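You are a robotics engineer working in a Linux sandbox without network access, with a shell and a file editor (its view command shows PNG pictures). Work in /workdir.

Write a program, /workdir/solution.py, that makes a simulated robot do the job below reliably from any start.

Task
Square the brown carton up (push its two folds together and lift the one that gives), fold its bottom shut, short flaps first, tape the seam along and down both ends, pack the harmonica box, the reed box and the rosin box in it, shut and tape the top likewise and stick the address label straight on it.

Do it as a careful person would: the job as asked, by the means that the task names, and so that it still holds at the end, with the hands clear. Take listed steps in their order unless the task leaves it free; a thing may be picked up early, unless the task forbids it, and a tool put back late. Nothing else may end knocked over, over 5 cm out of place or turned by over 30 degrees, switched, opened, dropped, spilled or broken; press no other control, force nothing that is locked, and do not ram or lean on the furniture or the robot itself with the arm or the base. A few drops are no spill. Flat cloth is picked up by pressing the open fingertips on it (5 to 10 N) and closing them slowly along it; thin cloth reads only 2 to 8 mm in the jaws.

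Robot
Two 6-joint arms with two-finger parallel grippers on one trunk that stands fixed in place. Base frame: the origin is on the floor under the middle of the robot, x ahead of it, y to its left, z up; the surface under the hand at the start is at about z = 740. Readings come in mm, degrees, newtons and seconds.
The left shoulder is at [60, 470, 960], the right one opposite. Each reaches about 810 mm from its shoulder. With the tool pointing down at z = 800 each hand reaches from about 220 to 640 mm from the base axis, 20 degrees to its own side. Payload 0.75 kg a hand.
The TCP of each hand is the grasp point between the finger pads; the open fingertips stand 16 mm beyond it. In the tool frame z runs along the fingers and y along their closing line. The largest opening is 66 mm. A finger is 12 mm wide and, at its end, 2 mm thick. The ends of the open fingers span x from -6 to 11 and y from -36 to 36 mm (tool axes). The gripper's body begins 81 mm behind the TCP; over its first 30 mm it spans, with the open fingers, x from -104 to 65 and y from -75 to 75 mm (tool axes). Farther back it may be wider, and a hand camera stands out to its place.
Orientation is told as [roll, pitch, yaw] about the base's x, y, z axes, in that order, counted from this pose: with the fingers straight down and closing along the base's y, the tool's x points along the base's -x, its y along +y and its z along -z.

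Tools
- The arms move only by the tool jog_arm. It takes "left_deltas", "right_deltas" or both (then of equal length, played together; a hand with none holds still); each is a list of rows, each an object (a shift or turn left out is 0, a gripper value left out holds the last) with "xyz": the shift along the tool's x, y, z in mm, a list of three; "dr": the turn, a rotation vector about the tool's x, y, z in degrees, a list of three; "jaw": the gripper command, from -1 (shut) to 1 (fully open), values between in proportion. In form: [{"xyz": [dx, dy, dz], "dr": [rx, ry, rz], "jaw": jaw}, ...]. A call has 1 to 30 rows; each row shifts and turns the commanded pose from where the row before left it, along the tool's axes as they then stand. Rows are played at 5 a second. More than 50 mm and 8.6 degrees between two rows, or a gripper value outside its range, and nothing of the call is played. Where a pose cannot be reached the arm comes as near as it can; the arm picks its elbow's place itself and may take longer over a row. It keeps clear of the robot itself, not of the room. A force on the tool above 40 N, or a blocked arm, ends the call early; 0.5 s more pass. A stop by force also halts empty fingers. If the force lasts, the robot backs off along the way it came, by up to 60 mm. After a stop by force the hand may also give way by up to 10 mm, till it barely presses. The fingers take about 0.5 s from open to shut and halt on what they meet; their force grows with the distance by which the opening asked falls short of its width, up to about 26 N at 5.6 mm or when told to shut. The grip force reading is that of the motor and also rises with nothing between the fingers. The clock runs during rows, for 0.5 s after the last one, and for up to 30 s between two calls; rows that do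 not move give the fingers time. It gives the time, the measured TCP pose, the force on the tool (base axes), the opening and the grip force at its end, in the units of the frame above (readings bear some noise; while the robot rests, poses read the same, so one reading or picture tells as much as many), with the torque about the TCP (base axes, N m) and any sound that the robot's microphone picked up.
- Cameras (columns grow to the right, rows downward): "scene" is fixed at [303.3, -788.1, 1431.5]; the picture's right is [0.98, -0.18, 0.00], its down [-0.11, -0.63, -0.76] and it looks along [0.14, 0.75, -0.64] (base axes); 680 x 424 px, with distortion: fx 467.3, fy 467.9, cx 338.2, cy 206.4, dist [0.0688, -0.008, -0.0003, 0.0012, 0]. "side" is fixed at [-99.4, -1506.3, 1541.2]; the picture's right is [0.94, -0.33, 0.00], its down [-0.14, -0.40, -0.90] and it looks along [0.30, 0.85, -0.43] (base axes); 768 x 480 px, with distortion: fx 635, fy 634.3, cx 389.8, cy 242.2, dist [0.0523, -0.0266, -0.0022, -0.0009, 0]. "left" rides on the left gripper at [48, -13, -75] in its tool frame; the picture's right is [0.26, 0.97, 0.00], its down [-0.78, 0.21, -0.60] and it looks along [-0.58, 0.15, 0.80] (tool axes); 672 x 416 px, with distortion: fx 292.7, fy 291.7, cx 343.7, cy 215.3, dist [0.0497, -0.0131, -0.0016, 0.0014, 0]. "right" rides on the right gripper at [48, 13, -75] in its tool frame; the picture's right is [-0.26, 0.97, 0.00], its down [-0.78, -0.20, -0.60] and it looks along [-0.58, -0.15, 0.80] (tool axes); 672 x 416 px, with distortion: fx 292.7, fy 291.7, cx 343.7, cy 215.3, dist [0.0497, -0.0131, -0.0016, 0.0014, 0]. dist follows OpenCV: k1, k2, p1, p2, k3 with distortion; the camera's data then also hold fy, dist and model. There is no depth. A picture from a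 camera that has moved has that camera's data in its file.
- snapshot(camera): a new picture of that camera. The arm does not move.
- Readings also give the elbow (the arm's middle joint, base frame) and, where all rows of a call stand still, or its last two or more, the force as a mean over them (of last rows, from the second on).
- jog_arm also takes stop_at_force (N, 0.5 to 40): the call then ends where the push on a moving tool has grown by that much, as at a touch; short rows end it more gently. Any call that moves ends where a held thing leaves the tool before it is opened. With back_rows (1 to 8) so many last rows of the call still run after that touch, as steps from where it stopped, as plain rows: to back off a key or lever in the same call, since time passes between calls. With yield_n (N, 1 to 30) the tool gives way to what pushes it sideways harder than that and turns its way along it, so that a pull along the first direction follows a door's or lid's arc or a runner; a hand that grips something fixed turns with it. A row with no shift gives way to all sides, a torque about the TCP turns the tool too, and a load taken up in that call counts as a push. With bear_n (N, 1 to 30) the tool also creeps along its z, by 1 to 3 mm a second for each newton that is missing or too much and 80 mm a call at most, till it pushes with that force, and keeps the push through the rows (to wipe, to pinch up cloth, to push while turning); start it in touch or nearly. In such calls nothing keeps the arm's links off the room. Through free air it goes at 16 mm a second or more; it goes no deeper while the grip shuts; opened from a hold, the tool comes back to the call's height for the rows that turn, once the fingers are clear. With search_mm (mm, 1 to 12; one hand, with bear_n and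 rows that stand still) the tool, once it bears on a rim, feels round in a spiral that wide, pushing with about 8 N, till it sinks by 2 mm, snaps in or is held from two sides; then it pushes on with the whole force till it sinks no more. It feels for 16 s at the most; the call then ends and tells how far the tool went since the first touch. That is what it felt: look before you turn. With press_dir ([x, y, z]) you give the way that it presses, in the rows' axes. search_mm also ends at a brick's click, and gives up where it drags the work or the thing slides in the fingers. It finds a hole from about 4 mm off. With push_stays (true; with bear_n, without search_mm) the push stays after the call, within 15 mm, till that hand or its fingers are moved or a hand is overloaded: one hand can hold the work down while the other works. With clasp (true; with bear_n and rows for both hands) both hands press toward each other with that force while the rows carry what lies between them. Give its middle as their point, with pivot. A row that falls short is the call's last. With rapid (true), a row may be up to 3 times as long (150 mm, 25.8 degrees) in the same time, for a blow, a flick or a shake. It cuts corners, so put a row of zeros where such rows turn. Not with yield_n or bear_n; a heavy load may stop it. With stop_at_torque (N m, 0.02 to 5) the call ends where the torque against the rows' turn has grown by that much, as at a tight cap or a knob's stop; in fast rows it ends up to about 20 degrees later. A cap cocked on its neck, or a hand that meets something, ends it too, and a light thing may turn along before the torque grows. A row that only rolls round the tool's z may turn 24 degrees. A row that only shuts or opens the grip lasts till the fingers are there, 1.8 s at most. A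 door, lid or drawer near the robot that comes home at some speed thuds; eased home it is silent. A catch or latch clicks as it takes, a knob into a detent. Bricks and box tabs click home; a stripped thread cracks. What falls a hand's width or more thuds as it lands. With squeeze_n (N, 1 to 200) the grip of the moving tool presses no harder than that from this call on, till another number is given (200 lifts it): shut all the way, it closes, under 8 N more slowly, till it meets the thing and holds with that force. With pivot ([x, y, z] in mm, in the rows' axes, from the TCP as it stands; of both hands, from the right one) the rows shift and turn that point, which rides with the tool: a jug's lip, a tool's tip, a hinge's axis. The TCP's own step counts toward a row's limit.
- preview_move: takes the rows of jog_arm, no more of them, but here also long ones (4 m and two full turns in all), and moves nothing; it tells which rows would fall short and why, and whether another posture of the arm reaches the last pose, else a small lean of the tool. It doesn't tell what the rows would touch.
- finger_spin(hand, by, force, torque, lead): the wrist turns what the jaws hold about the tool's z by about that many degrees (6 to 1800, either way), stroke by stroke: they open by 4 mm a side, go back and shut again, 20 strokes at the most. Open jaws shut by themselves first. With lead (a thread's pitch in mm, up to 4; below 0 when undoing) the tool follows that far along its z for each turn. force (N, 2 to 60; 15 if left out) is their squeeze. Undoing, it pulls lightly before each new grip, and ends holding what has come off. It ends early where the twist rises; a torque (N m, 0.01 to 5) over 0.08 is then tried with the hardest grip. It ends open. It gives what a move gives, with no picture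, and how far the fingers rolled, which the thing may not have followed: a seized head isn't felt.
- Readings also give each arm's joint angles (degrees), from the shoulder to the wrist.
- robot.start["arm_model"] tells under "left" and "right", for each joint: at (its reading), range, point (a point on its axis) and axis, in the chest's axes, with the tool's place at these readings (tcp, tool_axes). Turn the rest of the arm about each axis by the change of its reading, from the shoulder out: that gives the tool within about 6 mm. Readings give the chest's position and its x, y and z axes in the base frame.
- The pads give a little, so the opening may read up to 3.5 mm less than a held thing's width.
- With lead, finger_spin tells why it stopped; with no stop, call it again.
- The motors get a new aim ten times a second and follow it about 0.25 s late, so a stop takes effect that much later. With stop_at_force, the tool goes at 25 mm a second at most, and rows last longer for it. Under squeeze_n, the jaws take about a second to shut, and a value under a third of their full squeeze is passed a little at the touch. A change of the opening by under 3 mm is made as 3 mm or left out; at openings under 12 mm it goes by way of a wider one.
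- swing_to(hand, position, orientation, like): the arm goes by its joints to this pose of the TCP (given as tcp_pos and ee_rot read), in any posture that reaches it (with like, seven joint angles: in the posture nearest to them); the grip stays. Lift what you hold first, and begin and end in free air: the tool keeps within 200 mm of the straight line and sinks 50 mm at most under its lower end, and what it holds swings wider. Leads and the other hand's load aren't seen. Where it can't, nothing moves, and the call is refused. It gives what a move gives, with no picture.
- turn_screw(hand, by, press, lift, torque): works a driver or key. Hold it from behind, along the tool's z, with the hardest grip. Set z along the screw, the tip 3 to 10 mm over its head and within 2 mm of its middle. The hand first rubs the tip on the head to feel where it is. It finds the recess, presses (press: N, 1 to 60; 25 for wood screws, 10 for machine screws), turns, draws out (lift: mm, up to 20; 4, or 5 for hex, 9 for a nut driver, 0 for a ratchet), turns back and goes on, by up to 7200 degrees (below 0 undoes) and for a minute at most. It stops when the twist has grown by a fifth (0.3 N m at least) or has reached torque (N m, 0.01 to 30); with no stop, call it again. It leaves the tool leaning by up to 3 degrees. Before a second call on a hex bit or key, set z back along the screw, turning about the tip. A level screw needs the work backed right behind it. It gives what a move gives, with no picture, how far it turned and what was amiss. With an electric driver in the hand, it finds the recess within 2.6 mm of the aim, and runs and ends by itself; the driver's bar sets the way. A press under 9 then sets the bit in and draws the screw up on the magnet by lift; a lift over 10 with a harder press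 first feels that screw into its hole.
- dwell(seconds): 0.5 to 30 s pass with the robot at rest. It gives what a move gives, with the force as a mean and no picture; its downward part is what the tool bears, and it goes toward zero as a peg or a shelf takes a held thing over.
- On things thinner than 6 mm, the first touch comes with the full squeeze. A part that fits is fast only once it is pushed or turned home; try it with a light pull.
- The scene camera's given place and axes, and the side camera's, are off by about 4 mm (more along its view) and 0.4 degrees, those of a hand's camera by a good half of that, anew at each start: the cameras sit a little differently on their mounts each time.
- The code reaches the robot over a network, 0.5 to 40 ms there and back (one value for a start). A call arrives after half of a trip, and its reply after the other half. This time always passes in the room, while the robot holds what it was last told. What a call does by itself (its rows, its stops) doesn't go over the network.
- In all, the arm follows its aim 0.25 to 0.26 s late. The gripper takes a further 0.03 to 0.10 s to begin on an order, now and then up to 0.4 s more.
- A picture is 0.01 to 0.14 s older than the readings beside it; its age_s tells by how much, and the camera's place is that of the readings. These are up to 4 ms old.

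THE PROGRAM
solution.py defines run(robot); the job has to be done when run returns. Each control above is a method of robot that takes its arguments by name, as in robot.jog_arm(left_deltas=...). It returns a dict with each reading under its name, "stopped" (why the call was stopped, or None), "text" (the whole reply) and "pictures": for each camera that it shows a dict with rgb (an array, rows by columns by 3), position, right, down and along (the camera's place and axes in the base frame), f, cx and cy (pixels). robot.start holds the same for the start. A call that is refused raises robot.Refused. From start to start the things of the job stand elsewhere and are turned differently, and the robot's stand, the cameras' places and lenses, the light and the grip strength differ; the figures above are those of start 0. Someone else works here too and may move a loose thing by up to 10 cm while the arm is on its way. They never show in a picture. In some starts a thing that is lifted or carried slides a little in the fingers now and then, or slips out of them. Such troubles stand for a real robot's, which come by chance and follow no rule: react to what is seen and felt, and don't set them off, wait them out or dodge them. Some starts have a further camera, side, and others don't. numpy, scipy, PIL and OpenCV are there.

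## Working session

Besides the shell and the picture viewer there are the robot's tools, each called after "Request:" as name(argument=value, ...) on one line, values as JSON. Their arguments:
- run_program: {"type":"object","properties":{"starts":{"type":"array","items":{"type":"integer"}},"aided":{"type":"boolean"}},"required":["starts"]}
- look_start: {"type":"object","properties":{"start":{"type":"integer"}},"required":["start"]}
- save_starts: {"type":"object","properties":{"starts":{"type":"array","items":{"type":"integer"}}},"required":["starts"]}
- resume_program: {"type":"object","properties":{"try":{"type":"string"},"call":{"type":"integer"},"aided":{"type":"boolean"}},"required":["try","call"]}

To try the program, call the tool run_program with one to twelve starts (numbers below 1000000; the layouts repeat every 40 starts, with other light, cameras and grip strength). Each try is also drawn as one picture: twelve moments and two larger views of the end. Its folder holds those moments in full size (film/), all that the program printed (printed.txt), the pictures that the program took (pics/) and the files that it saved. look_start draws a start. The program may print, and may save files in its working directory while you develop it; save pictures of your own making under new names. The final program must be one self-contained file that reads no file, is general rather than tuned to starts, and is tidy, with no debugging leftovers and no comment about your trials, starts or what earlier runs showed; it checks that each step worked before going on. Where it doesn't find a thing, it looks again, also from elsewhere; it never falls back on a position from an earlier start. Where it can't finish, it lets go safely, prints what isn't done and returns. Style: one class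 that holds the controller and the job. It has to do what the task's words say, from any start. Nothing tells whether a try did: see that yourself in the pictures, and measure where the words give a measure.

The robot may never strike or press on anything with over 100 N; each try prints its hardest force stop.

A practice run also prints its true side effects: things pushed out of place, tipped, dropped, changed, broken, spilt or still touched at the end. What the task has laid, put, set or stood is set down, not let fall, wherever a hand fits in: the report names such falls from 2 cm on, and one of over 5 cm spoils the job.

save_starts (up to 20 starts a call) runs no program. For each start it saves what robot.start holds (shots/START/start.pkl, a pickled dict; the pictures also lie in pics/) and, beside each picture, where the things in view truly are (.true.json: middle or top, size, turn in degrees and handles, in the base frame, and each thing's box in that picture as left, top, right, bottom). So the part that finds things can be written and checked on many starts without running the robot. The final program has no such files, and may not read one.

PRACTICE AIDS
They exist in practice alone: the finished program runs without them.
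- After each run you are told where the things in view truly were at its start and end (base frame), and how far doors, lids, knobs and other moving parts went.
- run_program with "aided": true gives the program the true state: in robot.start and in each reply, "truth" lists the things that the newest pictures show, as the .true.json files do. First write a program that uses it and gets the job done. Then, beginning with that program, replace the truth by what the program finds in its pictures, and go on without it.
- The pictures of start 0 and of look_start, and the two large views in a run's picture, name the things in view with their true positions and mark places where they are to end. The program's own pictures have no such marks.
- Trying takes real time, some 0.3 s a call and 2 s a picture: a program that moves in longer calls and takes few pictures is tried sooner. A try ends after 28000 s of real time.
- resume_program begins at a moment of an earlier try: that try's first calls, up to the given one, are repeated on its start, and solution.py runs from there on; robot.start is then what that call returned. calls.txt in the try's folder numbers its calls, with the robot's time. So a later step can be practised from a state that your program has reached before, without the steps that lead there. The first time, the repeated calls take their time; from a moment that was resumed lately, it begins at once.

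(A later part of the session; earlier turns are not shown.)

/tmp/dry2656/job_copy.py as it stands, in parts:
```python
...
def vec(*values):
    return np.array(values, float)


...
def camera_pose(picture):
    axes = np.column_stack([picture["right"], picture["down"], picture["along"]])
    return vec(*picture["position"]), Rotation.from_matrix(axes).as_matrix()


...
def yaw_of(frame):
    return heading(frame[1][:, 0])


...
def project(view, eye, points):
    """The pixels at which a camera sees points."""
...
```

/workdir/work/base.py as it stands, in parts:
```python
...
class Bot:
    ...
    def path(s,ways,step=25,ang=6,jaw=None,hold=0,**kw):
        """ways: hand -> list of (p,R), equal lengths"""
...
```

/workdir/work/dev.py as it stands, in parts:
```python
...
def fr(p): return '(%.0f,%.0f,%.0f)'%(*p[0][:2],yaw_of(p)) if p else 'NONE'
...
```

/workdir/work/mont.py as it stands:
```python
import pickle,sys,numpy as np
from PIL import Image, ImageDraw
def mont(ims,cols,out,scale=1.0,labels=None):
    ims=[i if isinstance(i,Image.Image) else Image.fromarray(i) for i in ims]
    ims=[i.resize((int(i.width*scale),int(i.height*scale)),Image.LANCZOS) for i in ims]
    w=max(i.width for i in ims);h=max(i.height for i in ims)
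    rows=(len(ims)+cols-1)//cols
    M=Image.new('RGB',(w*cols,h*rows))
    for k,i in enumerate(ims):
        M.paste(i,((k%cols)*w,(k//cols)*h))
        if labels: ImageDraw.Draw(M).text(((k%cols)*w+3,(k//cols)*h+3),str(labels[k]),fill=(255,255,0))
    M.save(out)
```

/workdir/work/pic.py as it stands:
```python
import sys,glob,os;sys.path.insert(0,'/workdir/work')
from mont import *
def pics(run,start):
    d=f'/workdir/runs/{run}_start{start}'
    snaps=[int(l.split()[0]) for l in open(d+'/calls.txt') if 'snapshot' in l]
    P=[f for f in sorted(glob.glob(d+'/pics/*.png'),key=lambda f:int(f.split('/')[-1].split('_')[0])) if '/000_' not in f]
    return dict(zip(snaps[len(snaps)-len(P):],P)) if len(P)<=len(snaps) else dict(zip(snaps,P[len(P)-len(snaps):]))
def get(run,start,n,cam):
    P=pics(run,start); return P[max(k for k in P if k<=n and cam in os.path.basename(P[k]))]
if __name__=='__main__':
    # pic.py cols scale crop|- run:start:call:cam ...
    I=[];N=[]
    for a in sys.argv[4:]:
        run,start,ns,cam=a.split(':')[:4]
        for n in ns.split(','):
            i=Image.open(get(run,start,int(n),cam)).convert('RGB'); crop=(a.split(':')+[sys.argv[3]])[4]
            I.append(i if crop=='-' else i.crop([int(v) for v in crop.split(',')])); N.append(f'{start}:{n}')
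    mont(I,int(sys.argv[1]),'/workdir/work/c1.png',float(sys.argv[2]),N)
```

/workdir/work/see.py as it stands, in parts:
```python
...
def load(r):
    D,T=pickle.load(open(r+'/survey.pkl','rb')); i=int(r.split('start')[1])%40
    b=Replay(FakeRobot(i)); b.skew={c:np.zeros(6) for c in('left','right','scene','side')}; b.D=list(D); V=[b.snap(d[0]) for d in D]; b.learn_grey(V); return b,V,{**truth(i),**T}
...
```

View /workdir/work/c1.png

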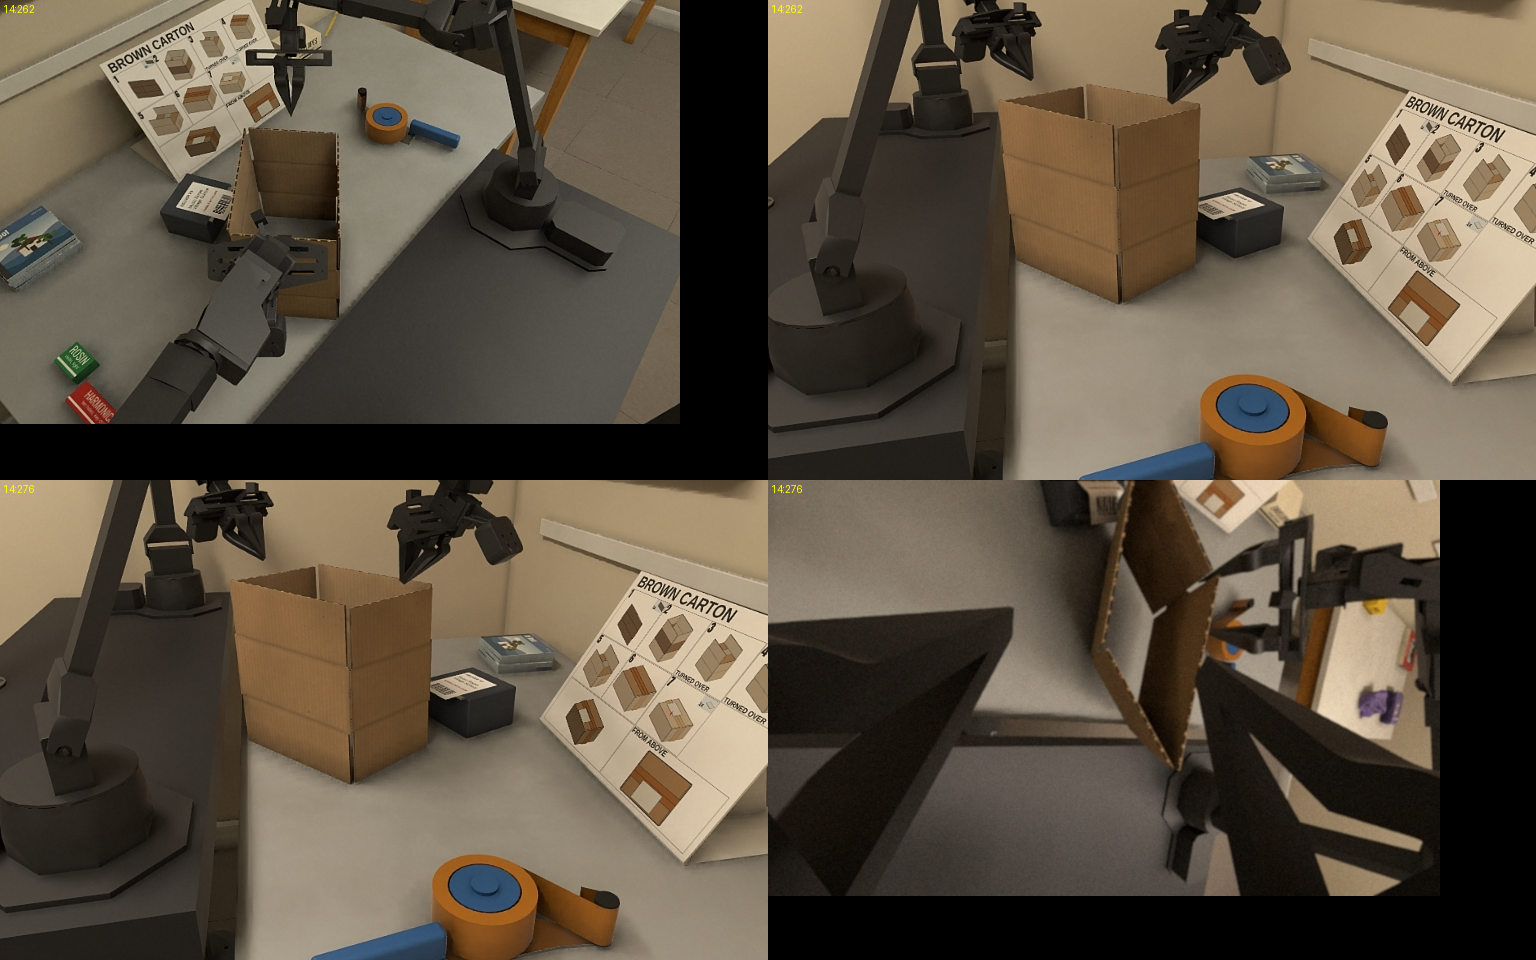

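```bash
cd /workdir; cat work/src/50_square.py; for d in runs/068_* runs/059_* runs/058_*; do echo -n "${d#runs/}: "; awk '/^== /{on=($0~/square the|stand the/)} on' $d/log.txt | grep -o "tube_s.*\] err\|lw=[0-9]*" | sed 's/tube_s ([^)]*) //; s/ err//; s/lw=//' | tr '\n' ' '; echo; done
```

```text
    # ---- Squaring the carton

    def square_up(self, over=138):
        """Pushes the carton's two folds together, lifts the one that gives, and bends the creases so that they stay square."""
        carton = self.things["carton"]
        fold, angle = placed(carton.frame, LEFT_FOLD), 0 if carton.shape is flat_shape else carton.extras[0]

        def follow(step=8, **ways):
            self.follow({hand: [placed(fold, pose) for pose in poses] for hand, poses in ways.items()}, step=step)

        def ready(hand, way, options=((),)):
            return self.ready_one(hand, lambda *option: [placed(fold, pose) for pose in way(*option)], options, ignore=("carton",))[1]

        self.grip({LEFT: 0, RIGHT: 0})
        roll, = ready(LEFT, stopping, [(90,), (-90,)])
        if angle < 9:
            ready(RIGHT, poking)
            self.confirm("carton")
            follow(6, left=[stop(roll, 0, 0, 12)], right=[poke(0, 0, 10, -4)])
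            self.confirm("carton")
            self.hope_for(tube_shape, extras=(15,))
            self.touch_table(LEFT, 4)
            self.touch_table(RIGHT, 4.5)
            follow(6, left=[stop(roll, 0)], right=[poke(0, 0)])
            self.show("in")
            angles = [0, 4, 8, 16, 25, 35, 45, 55, 65, 55, 45, 35, 25]
            pushes = np.interp(angles, (8, 25), (1.2, 0.3))
            follow(left=[stop(roll, push) for push in pushes[:9]], right=[poke(*step) for step in zip(angles, pushes)][:9])
            self.show("65")
            follow(left=[stop(roll, push) for push in pushes[9:]], right=[poke(*step) for step in zip(angles, pushes)][9:])
            follow(right=[poke(25, 0, 20, 8), poke(25, 0, 30, 60)])
            self.show("poked")
            angle = 14
        else:
            follow(6, left=[stop(roll, 0, 0, 12), stop(roll)])
        self.grip({RIGHT: OPENING})
        twist, = ready(RIGHT, lambda roll: forking(roll, angle), [(90,), (-90,)])
        follow(20, right=[fork(twist, angle, 0, 0, 25, 8)])
        follow(right=[fork(twist, angle, 0, 0, 0, 3), *[fork(twist, a) for a in np.linspace(angle, 70, 10)[1:]]])
        self.show("70")
        follow(left=[stop(roll, 0, 0, 0, 12), stop(roll, 0, SHIFT, 0, 10)], right=[fork(twist, 70), fork(twist, 70, SHIFT)])
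        follow(right=[fork(twist, a, SHIFT) for a in (76, 82, 87)])
        for _ in range(3):
            pushed = (self.miss(LEFT) @ fold[1])[1] + 2
            lead = pushed - (self.miss(RIGHT) @ fold[1])[1]
            follow(right=[fork(twist, 87, SHIFT - lead)])
        self.show("87")
        follow(10, left=[stop(roll, 0, SHIFT, 30, 20), stop(roll, 0, SHIFT, 90, 70)],
               right=[fork(twist, 92, SHIFT - lead), fork(twist, 100, SHIFT - (lead + pushed) / 2)])
        self.travel(LEFT, REST)
        angles = np.linspace(104, over, 10)
        slides = [SHIFT - pushed + max(0, 170 * (cos(110) - cos(a))) for a in angles]
        self.hoped = [thing(tube_shape, "brown", placed(carton.frame, level(slides[-1], 0, 0, 0)), (a,)) for a in (90, 60, 15)]
        follow(6, right=[fork(twist, *step) for step in zip(angles, slides)])
        self.show("over")
        for _ in range(2):
            self.call("dwell", seconds=30)
        self.show("dwelt")
        follow(right=[*[fork(twist, a, slides[-1]) for a in np.linspace(over, 88, 10)], fork(twist, 88, slides[-1], 0, 20, 45)])
        self.show("free")
        self.review()

    def touch_table(self, hand, depth):
        """With the fingertips aimed depth into the table: takes the height at which they rest as the table's."""
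        self.note("touch", hand, self.miss(hand)[2] - depth)
        self.shift[hand] = self.shift[hand] - np.clip(self.miss(hand)[2] - depth, -2, 2) * UP
068_start0: 2 64 15 70 88 135 135 94 [94.2] [94.2] 93 89 
068_start1: 2 66 16 71 87 135 135 94 [94.3] [94.3] 93 90 
068_start11: 2 65 15 70 88 135 135 94 [94.2] [94.2] 90 
068_start12: 2 65 15 70 88 135 135 94 [94.2] [94.2] 93 89 
068_start14: 2 66 15 71 88 135 135 94 [94.2] [94.2] 93 84 
068_start16: 2 65 15 71 88 135 135 93 [93.8] [93.8] 93 89 
068_start2: 2 66 15 71 88 135 135 94 [94.] [94.] 93 89 
068_start20: 2 66 15 70 88 135 135 94 [94.2] [94.2] 94 90 
068_start39: 
068_start8: 2 65 15 72 88 135 135 94 [94.2] [94.2] 93 90 
059_start11: 2 65 15 70 88 135 135 94 [94.2] [94.2] 89 
059_start12: 2 64 15 70 88 135 135 94 [94.1] [94.1] 93 89 
059_start14: 2 66 15 71 89 135 135 94 [94.2] [94.2] 93 89 
059_start16: 2 65 15 72 87 135 135 94 [94.2] [94.2] 93 90 
059_start19: 2 64 15 69 88 135 135 94 [94.2] [94.2] 94 90 
059_start20: 2 66 15 71 88 135 135 94 [94.2] [94.2] 93 90 
059_start21: 2 67 15 71 89 135 135 94 [94.2] [94.2] 93 90 
059_start26: 2 65 15 71 89 135 135 94 [94.2] [94.2] 93 89 
059_start29: 2 66 15 70 88 135 135 94 [94.2] [94.2] 94 90 
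059_start39: 
059_start5: 2 66 15 70 87 135 135 94 [94.2] [94.2] 93 90 
059_start8: 2 65 15 71 88 135 135 94 [94.1] [94.1] 93 90 
058_start0: 2 64 15 70 88 135 135 94 [94.2] [94.2] 94 90 
058_start11: 2 66 15 71 88 135 135 94 [94.2] [94.2] 89 
058_start12: 2 64 15 71 88 135 135 94 [94.2] [94.2] 93 90 
058_start13: 2 65 15 70 88 135 135 94 [94.2] [94.2] 93 89 
058_start16: 2 65 15 70 88 135 135 94 [94.2] [94.2] 93 90 
058_start2: 2 66 15 71 88 135 135 94 [94.2] [94.2] 94 90 
058_start25: 2 66 15 71 89 135 135 94 [94.2] [94.2] 93 90 
058_start26: 2 65 15 71 88 135 135 94 [94.2] [94.2] 93 89 
058_start4: 2 66 16 71 88 135 135 94 [94.2] [94.2] 93 90 
058_start5: 2 66 15 71 88 135 135 94 [94.2] [94.2] 94 90 
058_start8: 2 66 15 70 88 135 135 94 [94.2] [94.2] 93 90 
```

```bash
cd /workdir; grep -n "slipped\|thud\|left the\|leaves" runs/05[6-9]*/log.txt runs/068*/log.txt | grep -v TROUBLE | sed 's/runs\///; s/\/log.txt//' | cut -c1-170; awk '/^== /{on=($0~/tape the/)} on' runs/068_start20/log.txt | tail -12 | cut -c1-260; cat work/dry.py; cat work/dryall
```

```text
057_start17:139:  STOP #366 stopped in row 18 (right hand): the held thing left the tool; the commanded pose is now the measured one
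057_start2:183:  STOP #455 stopped in row 8 (left hand): the held thing left the tool; the commanded pose is now the measured one
058_start12:210:  STOP #521 stopped in row 11 (right hand): the held thing left the tool; the commanded pose is now the measured one
058_start16:141:  STOP #359 stopped in row 1 (right hand): the held thing left the tool; the commanded pose is now the measured one
058_start25:252:  STOP #641 stopped in row 14 (right hand): the held thing left the tool; the commanded pose is now the measured one
059_start14:205:  STOP #526 stopped in row 7 (left hand): the held thing left the tool; the commanded pose is now the measured one
068_start16:23:  STOP #86 stopped in row 8 (left hand): the held thing left the tool; the commanded pose is now the measured one
068_start20:128:  STOP #321 stopped in row 10 (right hand): the held thing left the tool; the commanded pose is now the measured one
068_start20:129:  SOUND #321 heard: thud
both #300 L p[331 -78 947] e[ 9 -8 42] F[-1  7 20] g65.8 R p[ 402 -219  946] e[3 0 4] F[2 1 5] g0.0
     carton [323.0, -198.0, 876.0] -45.0 90 bbf=90 fbf=90 ftf=2 lbf=90 lw=89 rbf=90 rw=89
    case24/2 carton upturn (383,-138,-45) [90.3 90.  90.3 90. ] err [ 0.6 -1.4 -0.7] [-0.  0. -0.  0.] a0.76 tilt 90 
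   chosen ('right', ()) score 14
    case25/3 gun  (496,-550,30)  err [-0.7 -1.1  0.2]  a0.88 tilt 0 
    case26/3 gun  (496,-550,30)  err [ 0.3 -1.3  0.5]  a0.72 tilt 0 
lifted #319 L p[330 -79 947] e[ 8 -9 42] F[ 0  3 23] g65.8 R p[ 472 -584  876] e[0 1 0] F[ -1   0 -10] g21.7
     carton [322.0, -199.0, 876.0] -45.0 90 bbf=90 fbf=90 ftf=2 lbf=90 lw=89 rbf=90 ('blue ', [497.0, -550.0, 879.0], 30.0, 1)
   taping score 2.9999999999999005
  STOP #321 stopped in row 10 (right hand): the held thing left the tool; the commanded pose is now the measured one
  SOUND #321 heard: thud
   TROUBLE a move was stopped: stopped in row 10 (right hand): the held thing left the tool; the commanded pose is now the measured one
import sys,os; os.makedirs('/tmp/dry%d'%os.getpid(),exist_ok=True); os.chdir('/tmp/dry%d'%os.getpid()); sys.path.insert(0,'/workdir/work')
from dev import *
L=pickle.load(open('/workdir/work/layouts.pkl','rb'))
def setup(i,cls=Dry):
    b=cls(FakeRobot(i)); b.notes=[]; l=L[i]; f='/workdir/work/surv_%d.pkl'%i
    if os.path.exists(f):
        d=pickle.load(open(f,'rb')); l={**l,**d['frames']}; b.edge=d['edge']; b.room['clutter']=d['room']['clutter']
    else:
        b.edge=min(l['edge'],295)-3; b.room['clutter']=block((b.edge+440+200,-280,880),(400,480,280))
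    b.end=max(l['left'],385); b.home=l['gun']
    b.register('carton',thing(flat_shape,'brown',level(*l['carton'][0][:2],TABLE,yaw_of(l['carton']))))
    b.register('gun',thing(gun_shape,'blue',l['gun'])); b.register('label',thing(label_shape,'white',l['label']))
    for n in ITEMS: b.register(n,small_box(n,l[n],ITEMS[n][2]))
    for h in HANDS: b.aimed[h]=REST.copy()
    b.call('x')
    return b
if __name__=='__main__':
  for i in eval(sys.argv[1]):
    t0=time.time(); b=setup(i)
    try: b.work(); r='OK'
    except Exception as e: r='FAIL at %s: %s'%(b.at,e)+('' if type(e) is Exception else traceback.format_exc()[-600:])
    sc=[int(n.split('score ')[1].split('.')[0]) for n in b.notes if 'score ' in n]
    print(i,r,'t=%.0f calls %d cpu %.0f'%(b.last['clock'],b.n,time.time()-t0),'min score',str(min(sc or [0]))+':'+','.join(n[8:].replace(' ','/') for n in b.notes if n.startswith('pitches')),flush=True)
    if len(sys.argv)>2: print('\n'.join(b.notes))
    elif r!='OK': print('\n'.join('     '+n[:230] for n in b.notes[-7:] if 'WHY' in n))
#!/bin/bash
cd /workdir/work; export OMP_NUM_THREADS=1 OPENBLAS_NUM_THREADS=1
(python3 dry.py "list(${1:-range(40)})[::2]" > /tmp/d1.txt 2>&1 & python3 dry.py "list(${1:-range(40)})[1::2]" > /tmp/d2.txt 2>&1; wait)
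cat /tmp/d1.txt /tmp/d2.txt | grep " OK " | awk '{printf "%s(%s) ",$1,$NF}'; echo; cat /tmp/d1.txt /tmp/d2.txt | grep -v "^Couldn\| OK \|^$" | cut -c1-220
```

```bash
cd /workdir; for a in 057_start17:139 058_start12:210 058_start16:141 058_start25:252; do f=runs/${a%:*}/log.txt; n=${a#*:}; echo $a; sed -n "$((n-5)),$((n+14))p" $f | grep "gun\|blue\|STOP\|SOUND" | sed 's/carton.*(.blue/ /' | cut -c1-130; done; python3 - <<'E'
import pickle,glob
for f in sorted(glob.glob('/workdir/runs/068_start20/case*.pkl'))[25:29]:
    c=pickle.load(open(f,'rb')); print(f[-11:],c['name'],c['truth'].get('blue tape gun'))
E
python3 work/pic.py 2 1.0 - 068:20:345:scene 068:20:345:right
```

```text
057_start17:139
    case27/3 gun  (440,-654,6)  err [-1.4  1.   1.1]  a0.71 tilt 0 
    case28/3 gun  (440,-654,6)  err [-1.   0.6  1.2]  a0.69 tilt 0 
  STOP #366 stopped in row 18 (right hand): the held thing left the tool; the commanded pose is now the measured one
058_start12:210
    case45/3 gun  (525,-581,13)  err [2.7 3.6 0.1]  a0.82 tilt 0 
    case46/3 gun  (525,-581,13)  err [3.4 3.7 0.3]  a0.72 tilt 0 
  STOP #521 stopped in row 11 (right hand): the held thing left the tool; the commanded pose is now the measured one
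    case48/3 gun  (519,-603,11)  err [0.9 4.1 0.2]  a0.76 tilt 0 
058_start16:141
   TROUBLE the gun has slipped from the right hand
  STOP #359 stopped in row 1 (right hand): the held thing left the tool; the commanded pose is now the measured one
    case30/3 gun NOT FOUND
    case31/6 gun NOT FOUND
    case32/9 gun NOT FOUND
   TROUBLE the gun isn't found
058_start25:252
    case53/3 gun  (416,-609,10)  err [ 2.1 -0.9 -0.8]  a0.81 tilt 0 
    case54/3 gun  (416,-609,10)  err [ 2.7  0.1 -0.5]  a0.72 tilt 0 
  STOP #641 stopped in row 14 (right hand): the held thing left the tool; the commanded pose is now the measured one
    case56/3 gun  (396,-634,11)  err [ 0.3 -5.7 -0.9]  a0.72 tilt 0 
case026.pkl gun {'name': 'blue tape gun', 'centre': [496.0, -550.0, 769.0], 'size': [307.0, 125.0, 58.0], 'yaw': 30.0, 'tilt': 0, 'foot_top_z': [740.0, 798.0], 'handles': [[424.0, -612.0, 769.0]]}
case027.pkl carton None
case028.pkl gun None
case029.pkl gun {'name': 'blue tape gun', 'centre': [688.0, -534.0, 767.0], 'size': [307.0, 125.0, 58.0], 'yaw': 154.0, 'tilt': 176, 'foot_top_z': [728.0, 807.0], 'handles': [[764.0, -590.0, 761.0]]}
```

View /workdir/work/c1.png

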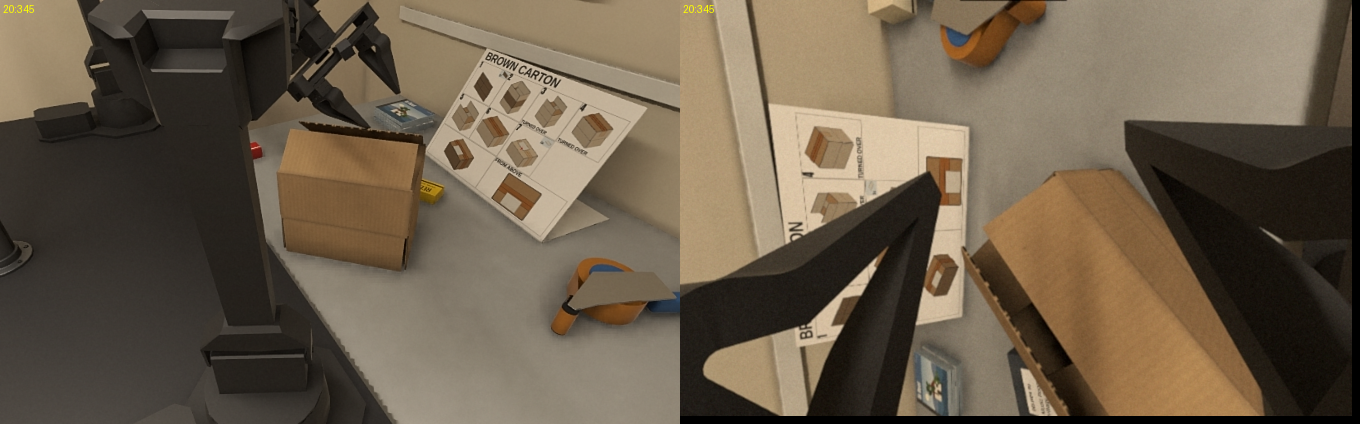

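```bash
cd /workdir; for s in 0 1 2 8 11 12 16; do echo "$s: $(grep -A1 'pitches' runs/068_start$s/log.txt | grep -v SOUND | grep 'pitches\|heard' | tr -d "\n'" | sed 's/  */ /g; s/pitches/P/g; s/heard//g' | cut -c1-250)"; done; grep -A3 "pitches" runs/068_start16/log.txt | grep "heard \[" | head; grep -v "^ *(" runs/071_start16/log.txt | cut -c1-120 | head -30; cat work/ed.py
```

```text
0:  P 128 14  [rip, rip] P 124 22  [rip, rip]
1:  P 128 14  [rip, rip, rip] P 128 22  [rip, rip]
2:  P 128 14  [rip, rip] P 128 22  [rip, rip, rip]
8:  P 128 14  [rip, rip] P 128 22
11:  P 128 14  [rip, rip] P 128 22  [rip, rip]
12:  P 128 14  [rip, rip]
16:  P 128 14  [rip] P 128 18  [rip, rip, rip] P 124 22  [rip] P 124 22  [rip] P 124 22 P 124 22  [rip]
   heard ['rip']
   heard ['rip', 'rip', 'rip']
   heard ['rip']
   heard ['rip']
   heard ['rip', 'snap', 'rip']
   heard ['rip']
resuming /workdir/runs/068_start16/s14.pkl
   chosen ('left', (35, 0)) ('right', (25, 0)) score 27
    case26/2 carton upturn (414,-134,-47) [39.9 91.  39.1 88.6] err [-0.5  3.5 -0.4] [ 1. -1.  1.  1.] a0.82 tilt 90 
near #347 L p[ 366  -64 1044] e[ 0 -1  2] F[-2  2  0] g65.5 R p[ 441 -202  948] e[ 4  3 10] F[4 2 8] g0.0
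     carton [363.0, -188.0, 876.0] -44.0 90 bbf=39 btf=1 fbf=88 ftf=1 lbf=89 lw=88 rbf=90 rw=88
    case27/2 carton upturn (423,-126,-44) [88.4 90.9 39.  89.7] err [-0.8  1.3 -1.9] [-0. -1.  2.  0.] a0.83 tilt 90 
both #352 L p[368 -64 947] e[11 -7 42] F[ 4 -4 23] g65.5 R p[ 440 -203  946] e[3 1 8] F[2 0 7] g0.0
     carton [362.0, -189.0, 876.0] -44.0 90 bbf=89 fbf=90 ftf=2 lbf=90 lw=89 rbf=90 rw=89
    case28/2 carton upturn (421,-128,-44) [90.3 90.9 90.3 90.6] err [-1.   2.9 -1.1] [-0. -1. -0. -1.] a0.80 tilt 90 
   chosen ('right', ()) score 13
    case29/3 gun  (550,-608,7)  err [-1.4  4.6  0.5]  a0.89 tilt 0 
    case30/3 gun  (550,-608,7)  err [-1.1  4.5  0.8]  a0.77 tilt 0 
lifted #371 L p[367 -65 947] e[ 9 -8 42] F[ 3 -2 22] g65.5 R p[ 513 -625  874] e[-1  0 -2] F[ -1   0 -10] g21.8
     carton [361.0, -190.0, 876.0] -44.0 90 bbf=90 btf=0 fbf=90 ftf=3 lbf=90 lw=89 rbf=90 ('blue ', [550.0, -608.0, 873.
    case31 in_hand gun shift [ 5.6  0.1 -3.2] turn [0.  9.1 1. ] fit [ 578.9 -275.7 1013.2] tilt 98.8 pitch 79.7 truth {
    case32/2 carton upturn (421,-128,-44) [90.3 90.9 90.3 90.6] err [-1.5  2.3 -0.9] [-0. -1. -0. -1.] a0.82 tilt 90 
grip 21.3
-- dab (124, 4.5, 3)
top ['rip']
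  SOUND #405 heard: rip, snap
lift ['rip', 'snap']
-- dab (112, 3, 2)
top ['rip', 'rip']
  SOUND #431 heard: snap
lift ['snap']
-- dab (112, 6.5, 5)
top ['rip', 'rip', 'rip']
  SOUND #457 heard: snap
lift ['snap']
-- dab (124, 6.5, 5)
def sub(f,a,b,n=1):
    p='/workdir/work/src/'+f; s=open(p).read(); assert a in s,(f,a); open(p,'w').write(s.replace(a,b) if n==0 else s.replace(a,b,n))
def cut(f,a,b,new=''):
    """replaces from a up to (not including) b"""
    p='/workdir/work/src/'+f; s=open(p).read(); i=s.index(a); j=s.index(b,i) if b else len(s); open(p,'w').write(s[:i]+new+s[j:])
```

```bash
cd /workdir; grep -n "^==\|TROUBLE\|case\|dragged\|carton \[" runs/068_start39/log.txt | cut -c1-170 | sed -n 1,60p | grep -v "box\|gun" | head -48; sed -n 2,8p runs/068_start39/log.txt | cut -c1-100
```

```text
1:== s1 #0 t=0 18:54 look the table over
12:dragged #50 L p[ 341  469 1099] e[-1 -1  3] F[1 0 0] g65.9 R p[257   6 782] e[-5  6  9] F[-5 -8  8] g0.0
36:     carton [455.0, -216.0, 742.0] -172.0 0 
38:     carton [455.0, -216.0, 742.0] -172.0 0  ('rosin', [503.0, 276.0, 759.0], 1.0, 0)
39:== s5 #138 t=245 18:57 slide the flat carton clear
41:    case9/2 carton flat_s (371,-228,-172) [] err [1.7 2.  0.1] [] a0.81 tilt 0 
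42:dragged #148 L p[502 275 832] e[ 2 -1  4] F[ 3 -1 -2] g65.9 R p[ 421 -206  769] e[-2 16 10] F[ 0  7 13] g0.0
43:     carton [502.0, -200.0, 742.0] -172.0 0 lw=2 rw=2
46:    case10/4 carton (420,-212,-172) [] a0.73 no truth
48:    case11/2 carton (419,-211,-172) [] a0.83 no truth
49:dragged #164 L p[ 326   37 1013] e[ 1 -2  3] F[ 2 -3 -1] g65.9 R p[ 370 -434  765] e[-3  4  2] F[-12   3  16] g0.0
53:    case12/4 carton NOT FOUND
56:    case13/8 carton NOT FOUND
59:    case14/12 carton NOT FOUND
60:   TROUBLE the carton isn't found
61:== s6 #184 t=320 18:59 recover
64:    case15/4 carton NOT FOUND
67:    case16/8 carton NOT FOUND
70:    case17/12 carton NOT FOUND
71:   TROUBLE the carton isn't found
72:== s7 #204 t=355 18:59 recover
75:    case18/4 carton NOT FOUND
78:    case19/8 carton NOT FOUND
81:    case20/12 carton NOT FOUND
82:   TROUBLE the carton isn't found
83:== s8 #224 t=388 19:00 recover
86:    case21/4 carton NOT FOUND
89:    case22/8 carton NOT FOUND
92:    case23/12 carton NOT FOUND
93:   TROUBLE the carton isn't found
94:== s9 #244 t=422 19:00 recover
97:    case24/4 carton NOT FOUND
100:    case25/8 carton NOT FOUND
103:    case26/12 carton NOT FOUND
104:   TROUBLE the carton isn't found
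105:== s10 #264 t=455 19:01 recover
108:    case27/4 carton NOT FOUND
111:    case28/8 carton NOT FOUND
114:    case29/12 carton NOT FOUND
115:   TROUBLE the carton isn't found
116:== s11 #284 t=488 19:02 recover
119:    case30/4 carton NOT FOUND
122:    case31/8 carton NOT FOUND
125:    case32/12 carton NOT FOUND
126:   TROUBLE the carton isn't found
127:== s12 #304 t=521 19:02 recover
130:    case33/4 carton NOT FOUND
133:    case34/8 carton NOT FOUND
SURVEY t=108 edge 220.0 394.0 off [-0.2  0.2 -0.1  0.  -1.1 -1.9] [-1.9 -0.   0.1  6.4  0.5  3. ] re
    survey carton flat_s (371,-228,-172) [] err [2.8 2.4 0.1] [] a0.83 tilt 0 
    survey reed box  (233,4,-86)  err [1.3 1.7 0.1]  a0.91 tilt 0 
    survey harmonica box  (336,187,72)  err [ 0.4  2.  -0.3]  a0.87 tilt 0 
    survey rosin box  (426,149,-77)  err [ 1.1  2.  -0.3]  a0.78 tilt 0 
    survey gun  (364,-636,10)  err [1.6 3.8 0.2]  a0.75 tilt 0 
    survey label  (470,20,-0)  err [1.5 2.  0.2]  a0.97 tilt 0 
```

```bash
cd /workdir; python3 - <<'E'
import sys; sys.path.insert(0,'/workdir/work')
from pic import *
I=[Image.open('/workdir/runs/068_start39/pics/000_scene.png').convert('RGB'),Image.open(get('068','39',164,'scene')).convert('RGB'),Image.open(get('068','39',175,'left')).convert('RGB'),Image.open(get('068','39',175,'right')).convert('RGB')]
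mont(I,2,'/workdir/work/c1.png',1.0,['a','b','c','d'])
import pickle,numpy as np
L=pickle.load(open('/workdir/work/layouts.pkl','rb'))
print(sorted(round(np.degrees(np.arctan2(l['carton'][1][1,0],l['carton'][1][0,0]))) for l in (L.values() if isinstance(L,dict) else L)))
E
```

```text
[-172, -108, -108, -107, -104, -97, -96, -95, -95, -94, -92, -92, -92, -91, -91, -90, -90, -90, -90, -90, -90, -90, -90, -90, -89, -89, -86, -85, -85, -84, -82, -77, -77, -75, -72, -68, -63, -63, -60, -4]
```

View /workdir/work/c1.png

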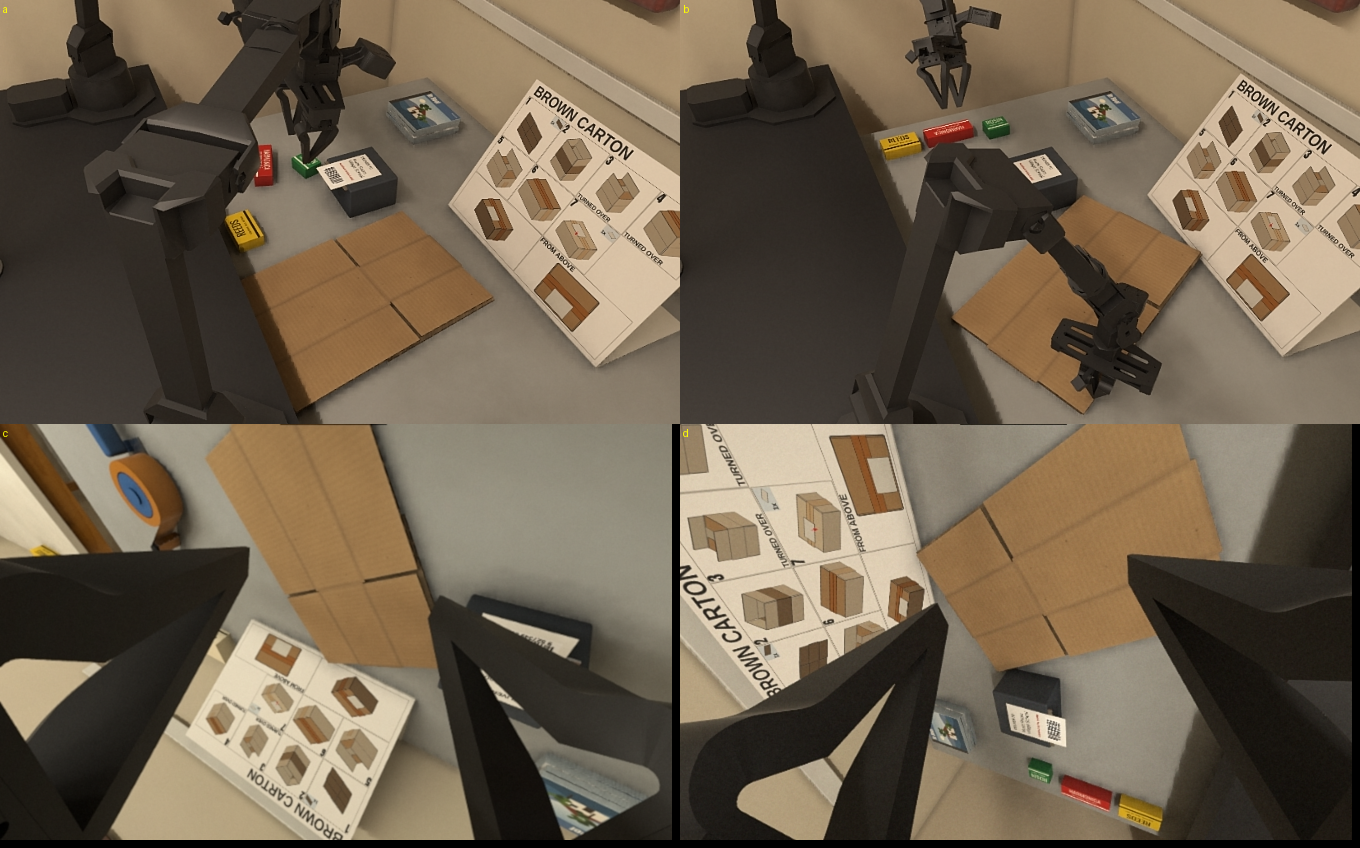

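```bash
cd /workdir; cat > /tmp/sh.py <<'E'
import sys; sys.path.insert(0,'/workdir/work')
import os; os.chdir('/tmp')
from dev import *
from PIL import Image, ImageDraw
from mont import mont
I=[]
for i,cam in ((14,'side'),(39,'scene'),(39,'side'),(0,'side')):
    st=pickle.load(open(f'/workdir/shots/{i}/start.pkl','rb'))
    if cam not in st['pictures']: print('no',i,cam); continue
    p=st['pictures'][cam]; v=SimpleNamespace(distortion=p['dist'],focal=vec(p['f'],p['fy']),centre=vec(p['cx'],p['cy'])); print(i,cam,p['position'])
    im=Image.fromarray(p['rgb']); d=ImageDraw.Draw(im)
    for x,z,c in ((183,834,'red'),(183,740,'yellow'),(140,740,'cyan'),(183,790,'lime')):
        for q in project(v,camera_pose(p),np.array([(x,y,z) for y in range(-650,651,25)],float)): d.ellipse([q[0]-1,q[1]-1,q[0]+1,q[1]+1],fill=c)
    I.append(im)
mont(I,2,'/workdir/work/c1.png',1.0,list('abcd')[:len(I)])
L=pickle.load(open('/workdir/work/layouts.pkl','rb'))
print([(i,fr(L[i]['carton']),L[i]['edge']) for i in range(40) if abs(yaw_of(L[i]['carton'])+90)>25])
E
python3 /tmp/sh.py
```

```text
14 side [  259.3 -1048.3  1221.3]
39 scene [  75.7 -782.7 1532.7]
39 side [   51.2 -1333.5  1228.3]
0 side [  -99.4 -1506.3  1541.2]
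[(0, '(444,-231,-4)', np.float64(211.0)), (2, '(368,-201,-63)', np.float64(217.0)), (19, '(428,-234,-60)', np.float64(157.0)), (34, '(387,-226,-63)', np.float64(217.0)), (39, '(371,-228,-172)', np.float64(271.0))]
```

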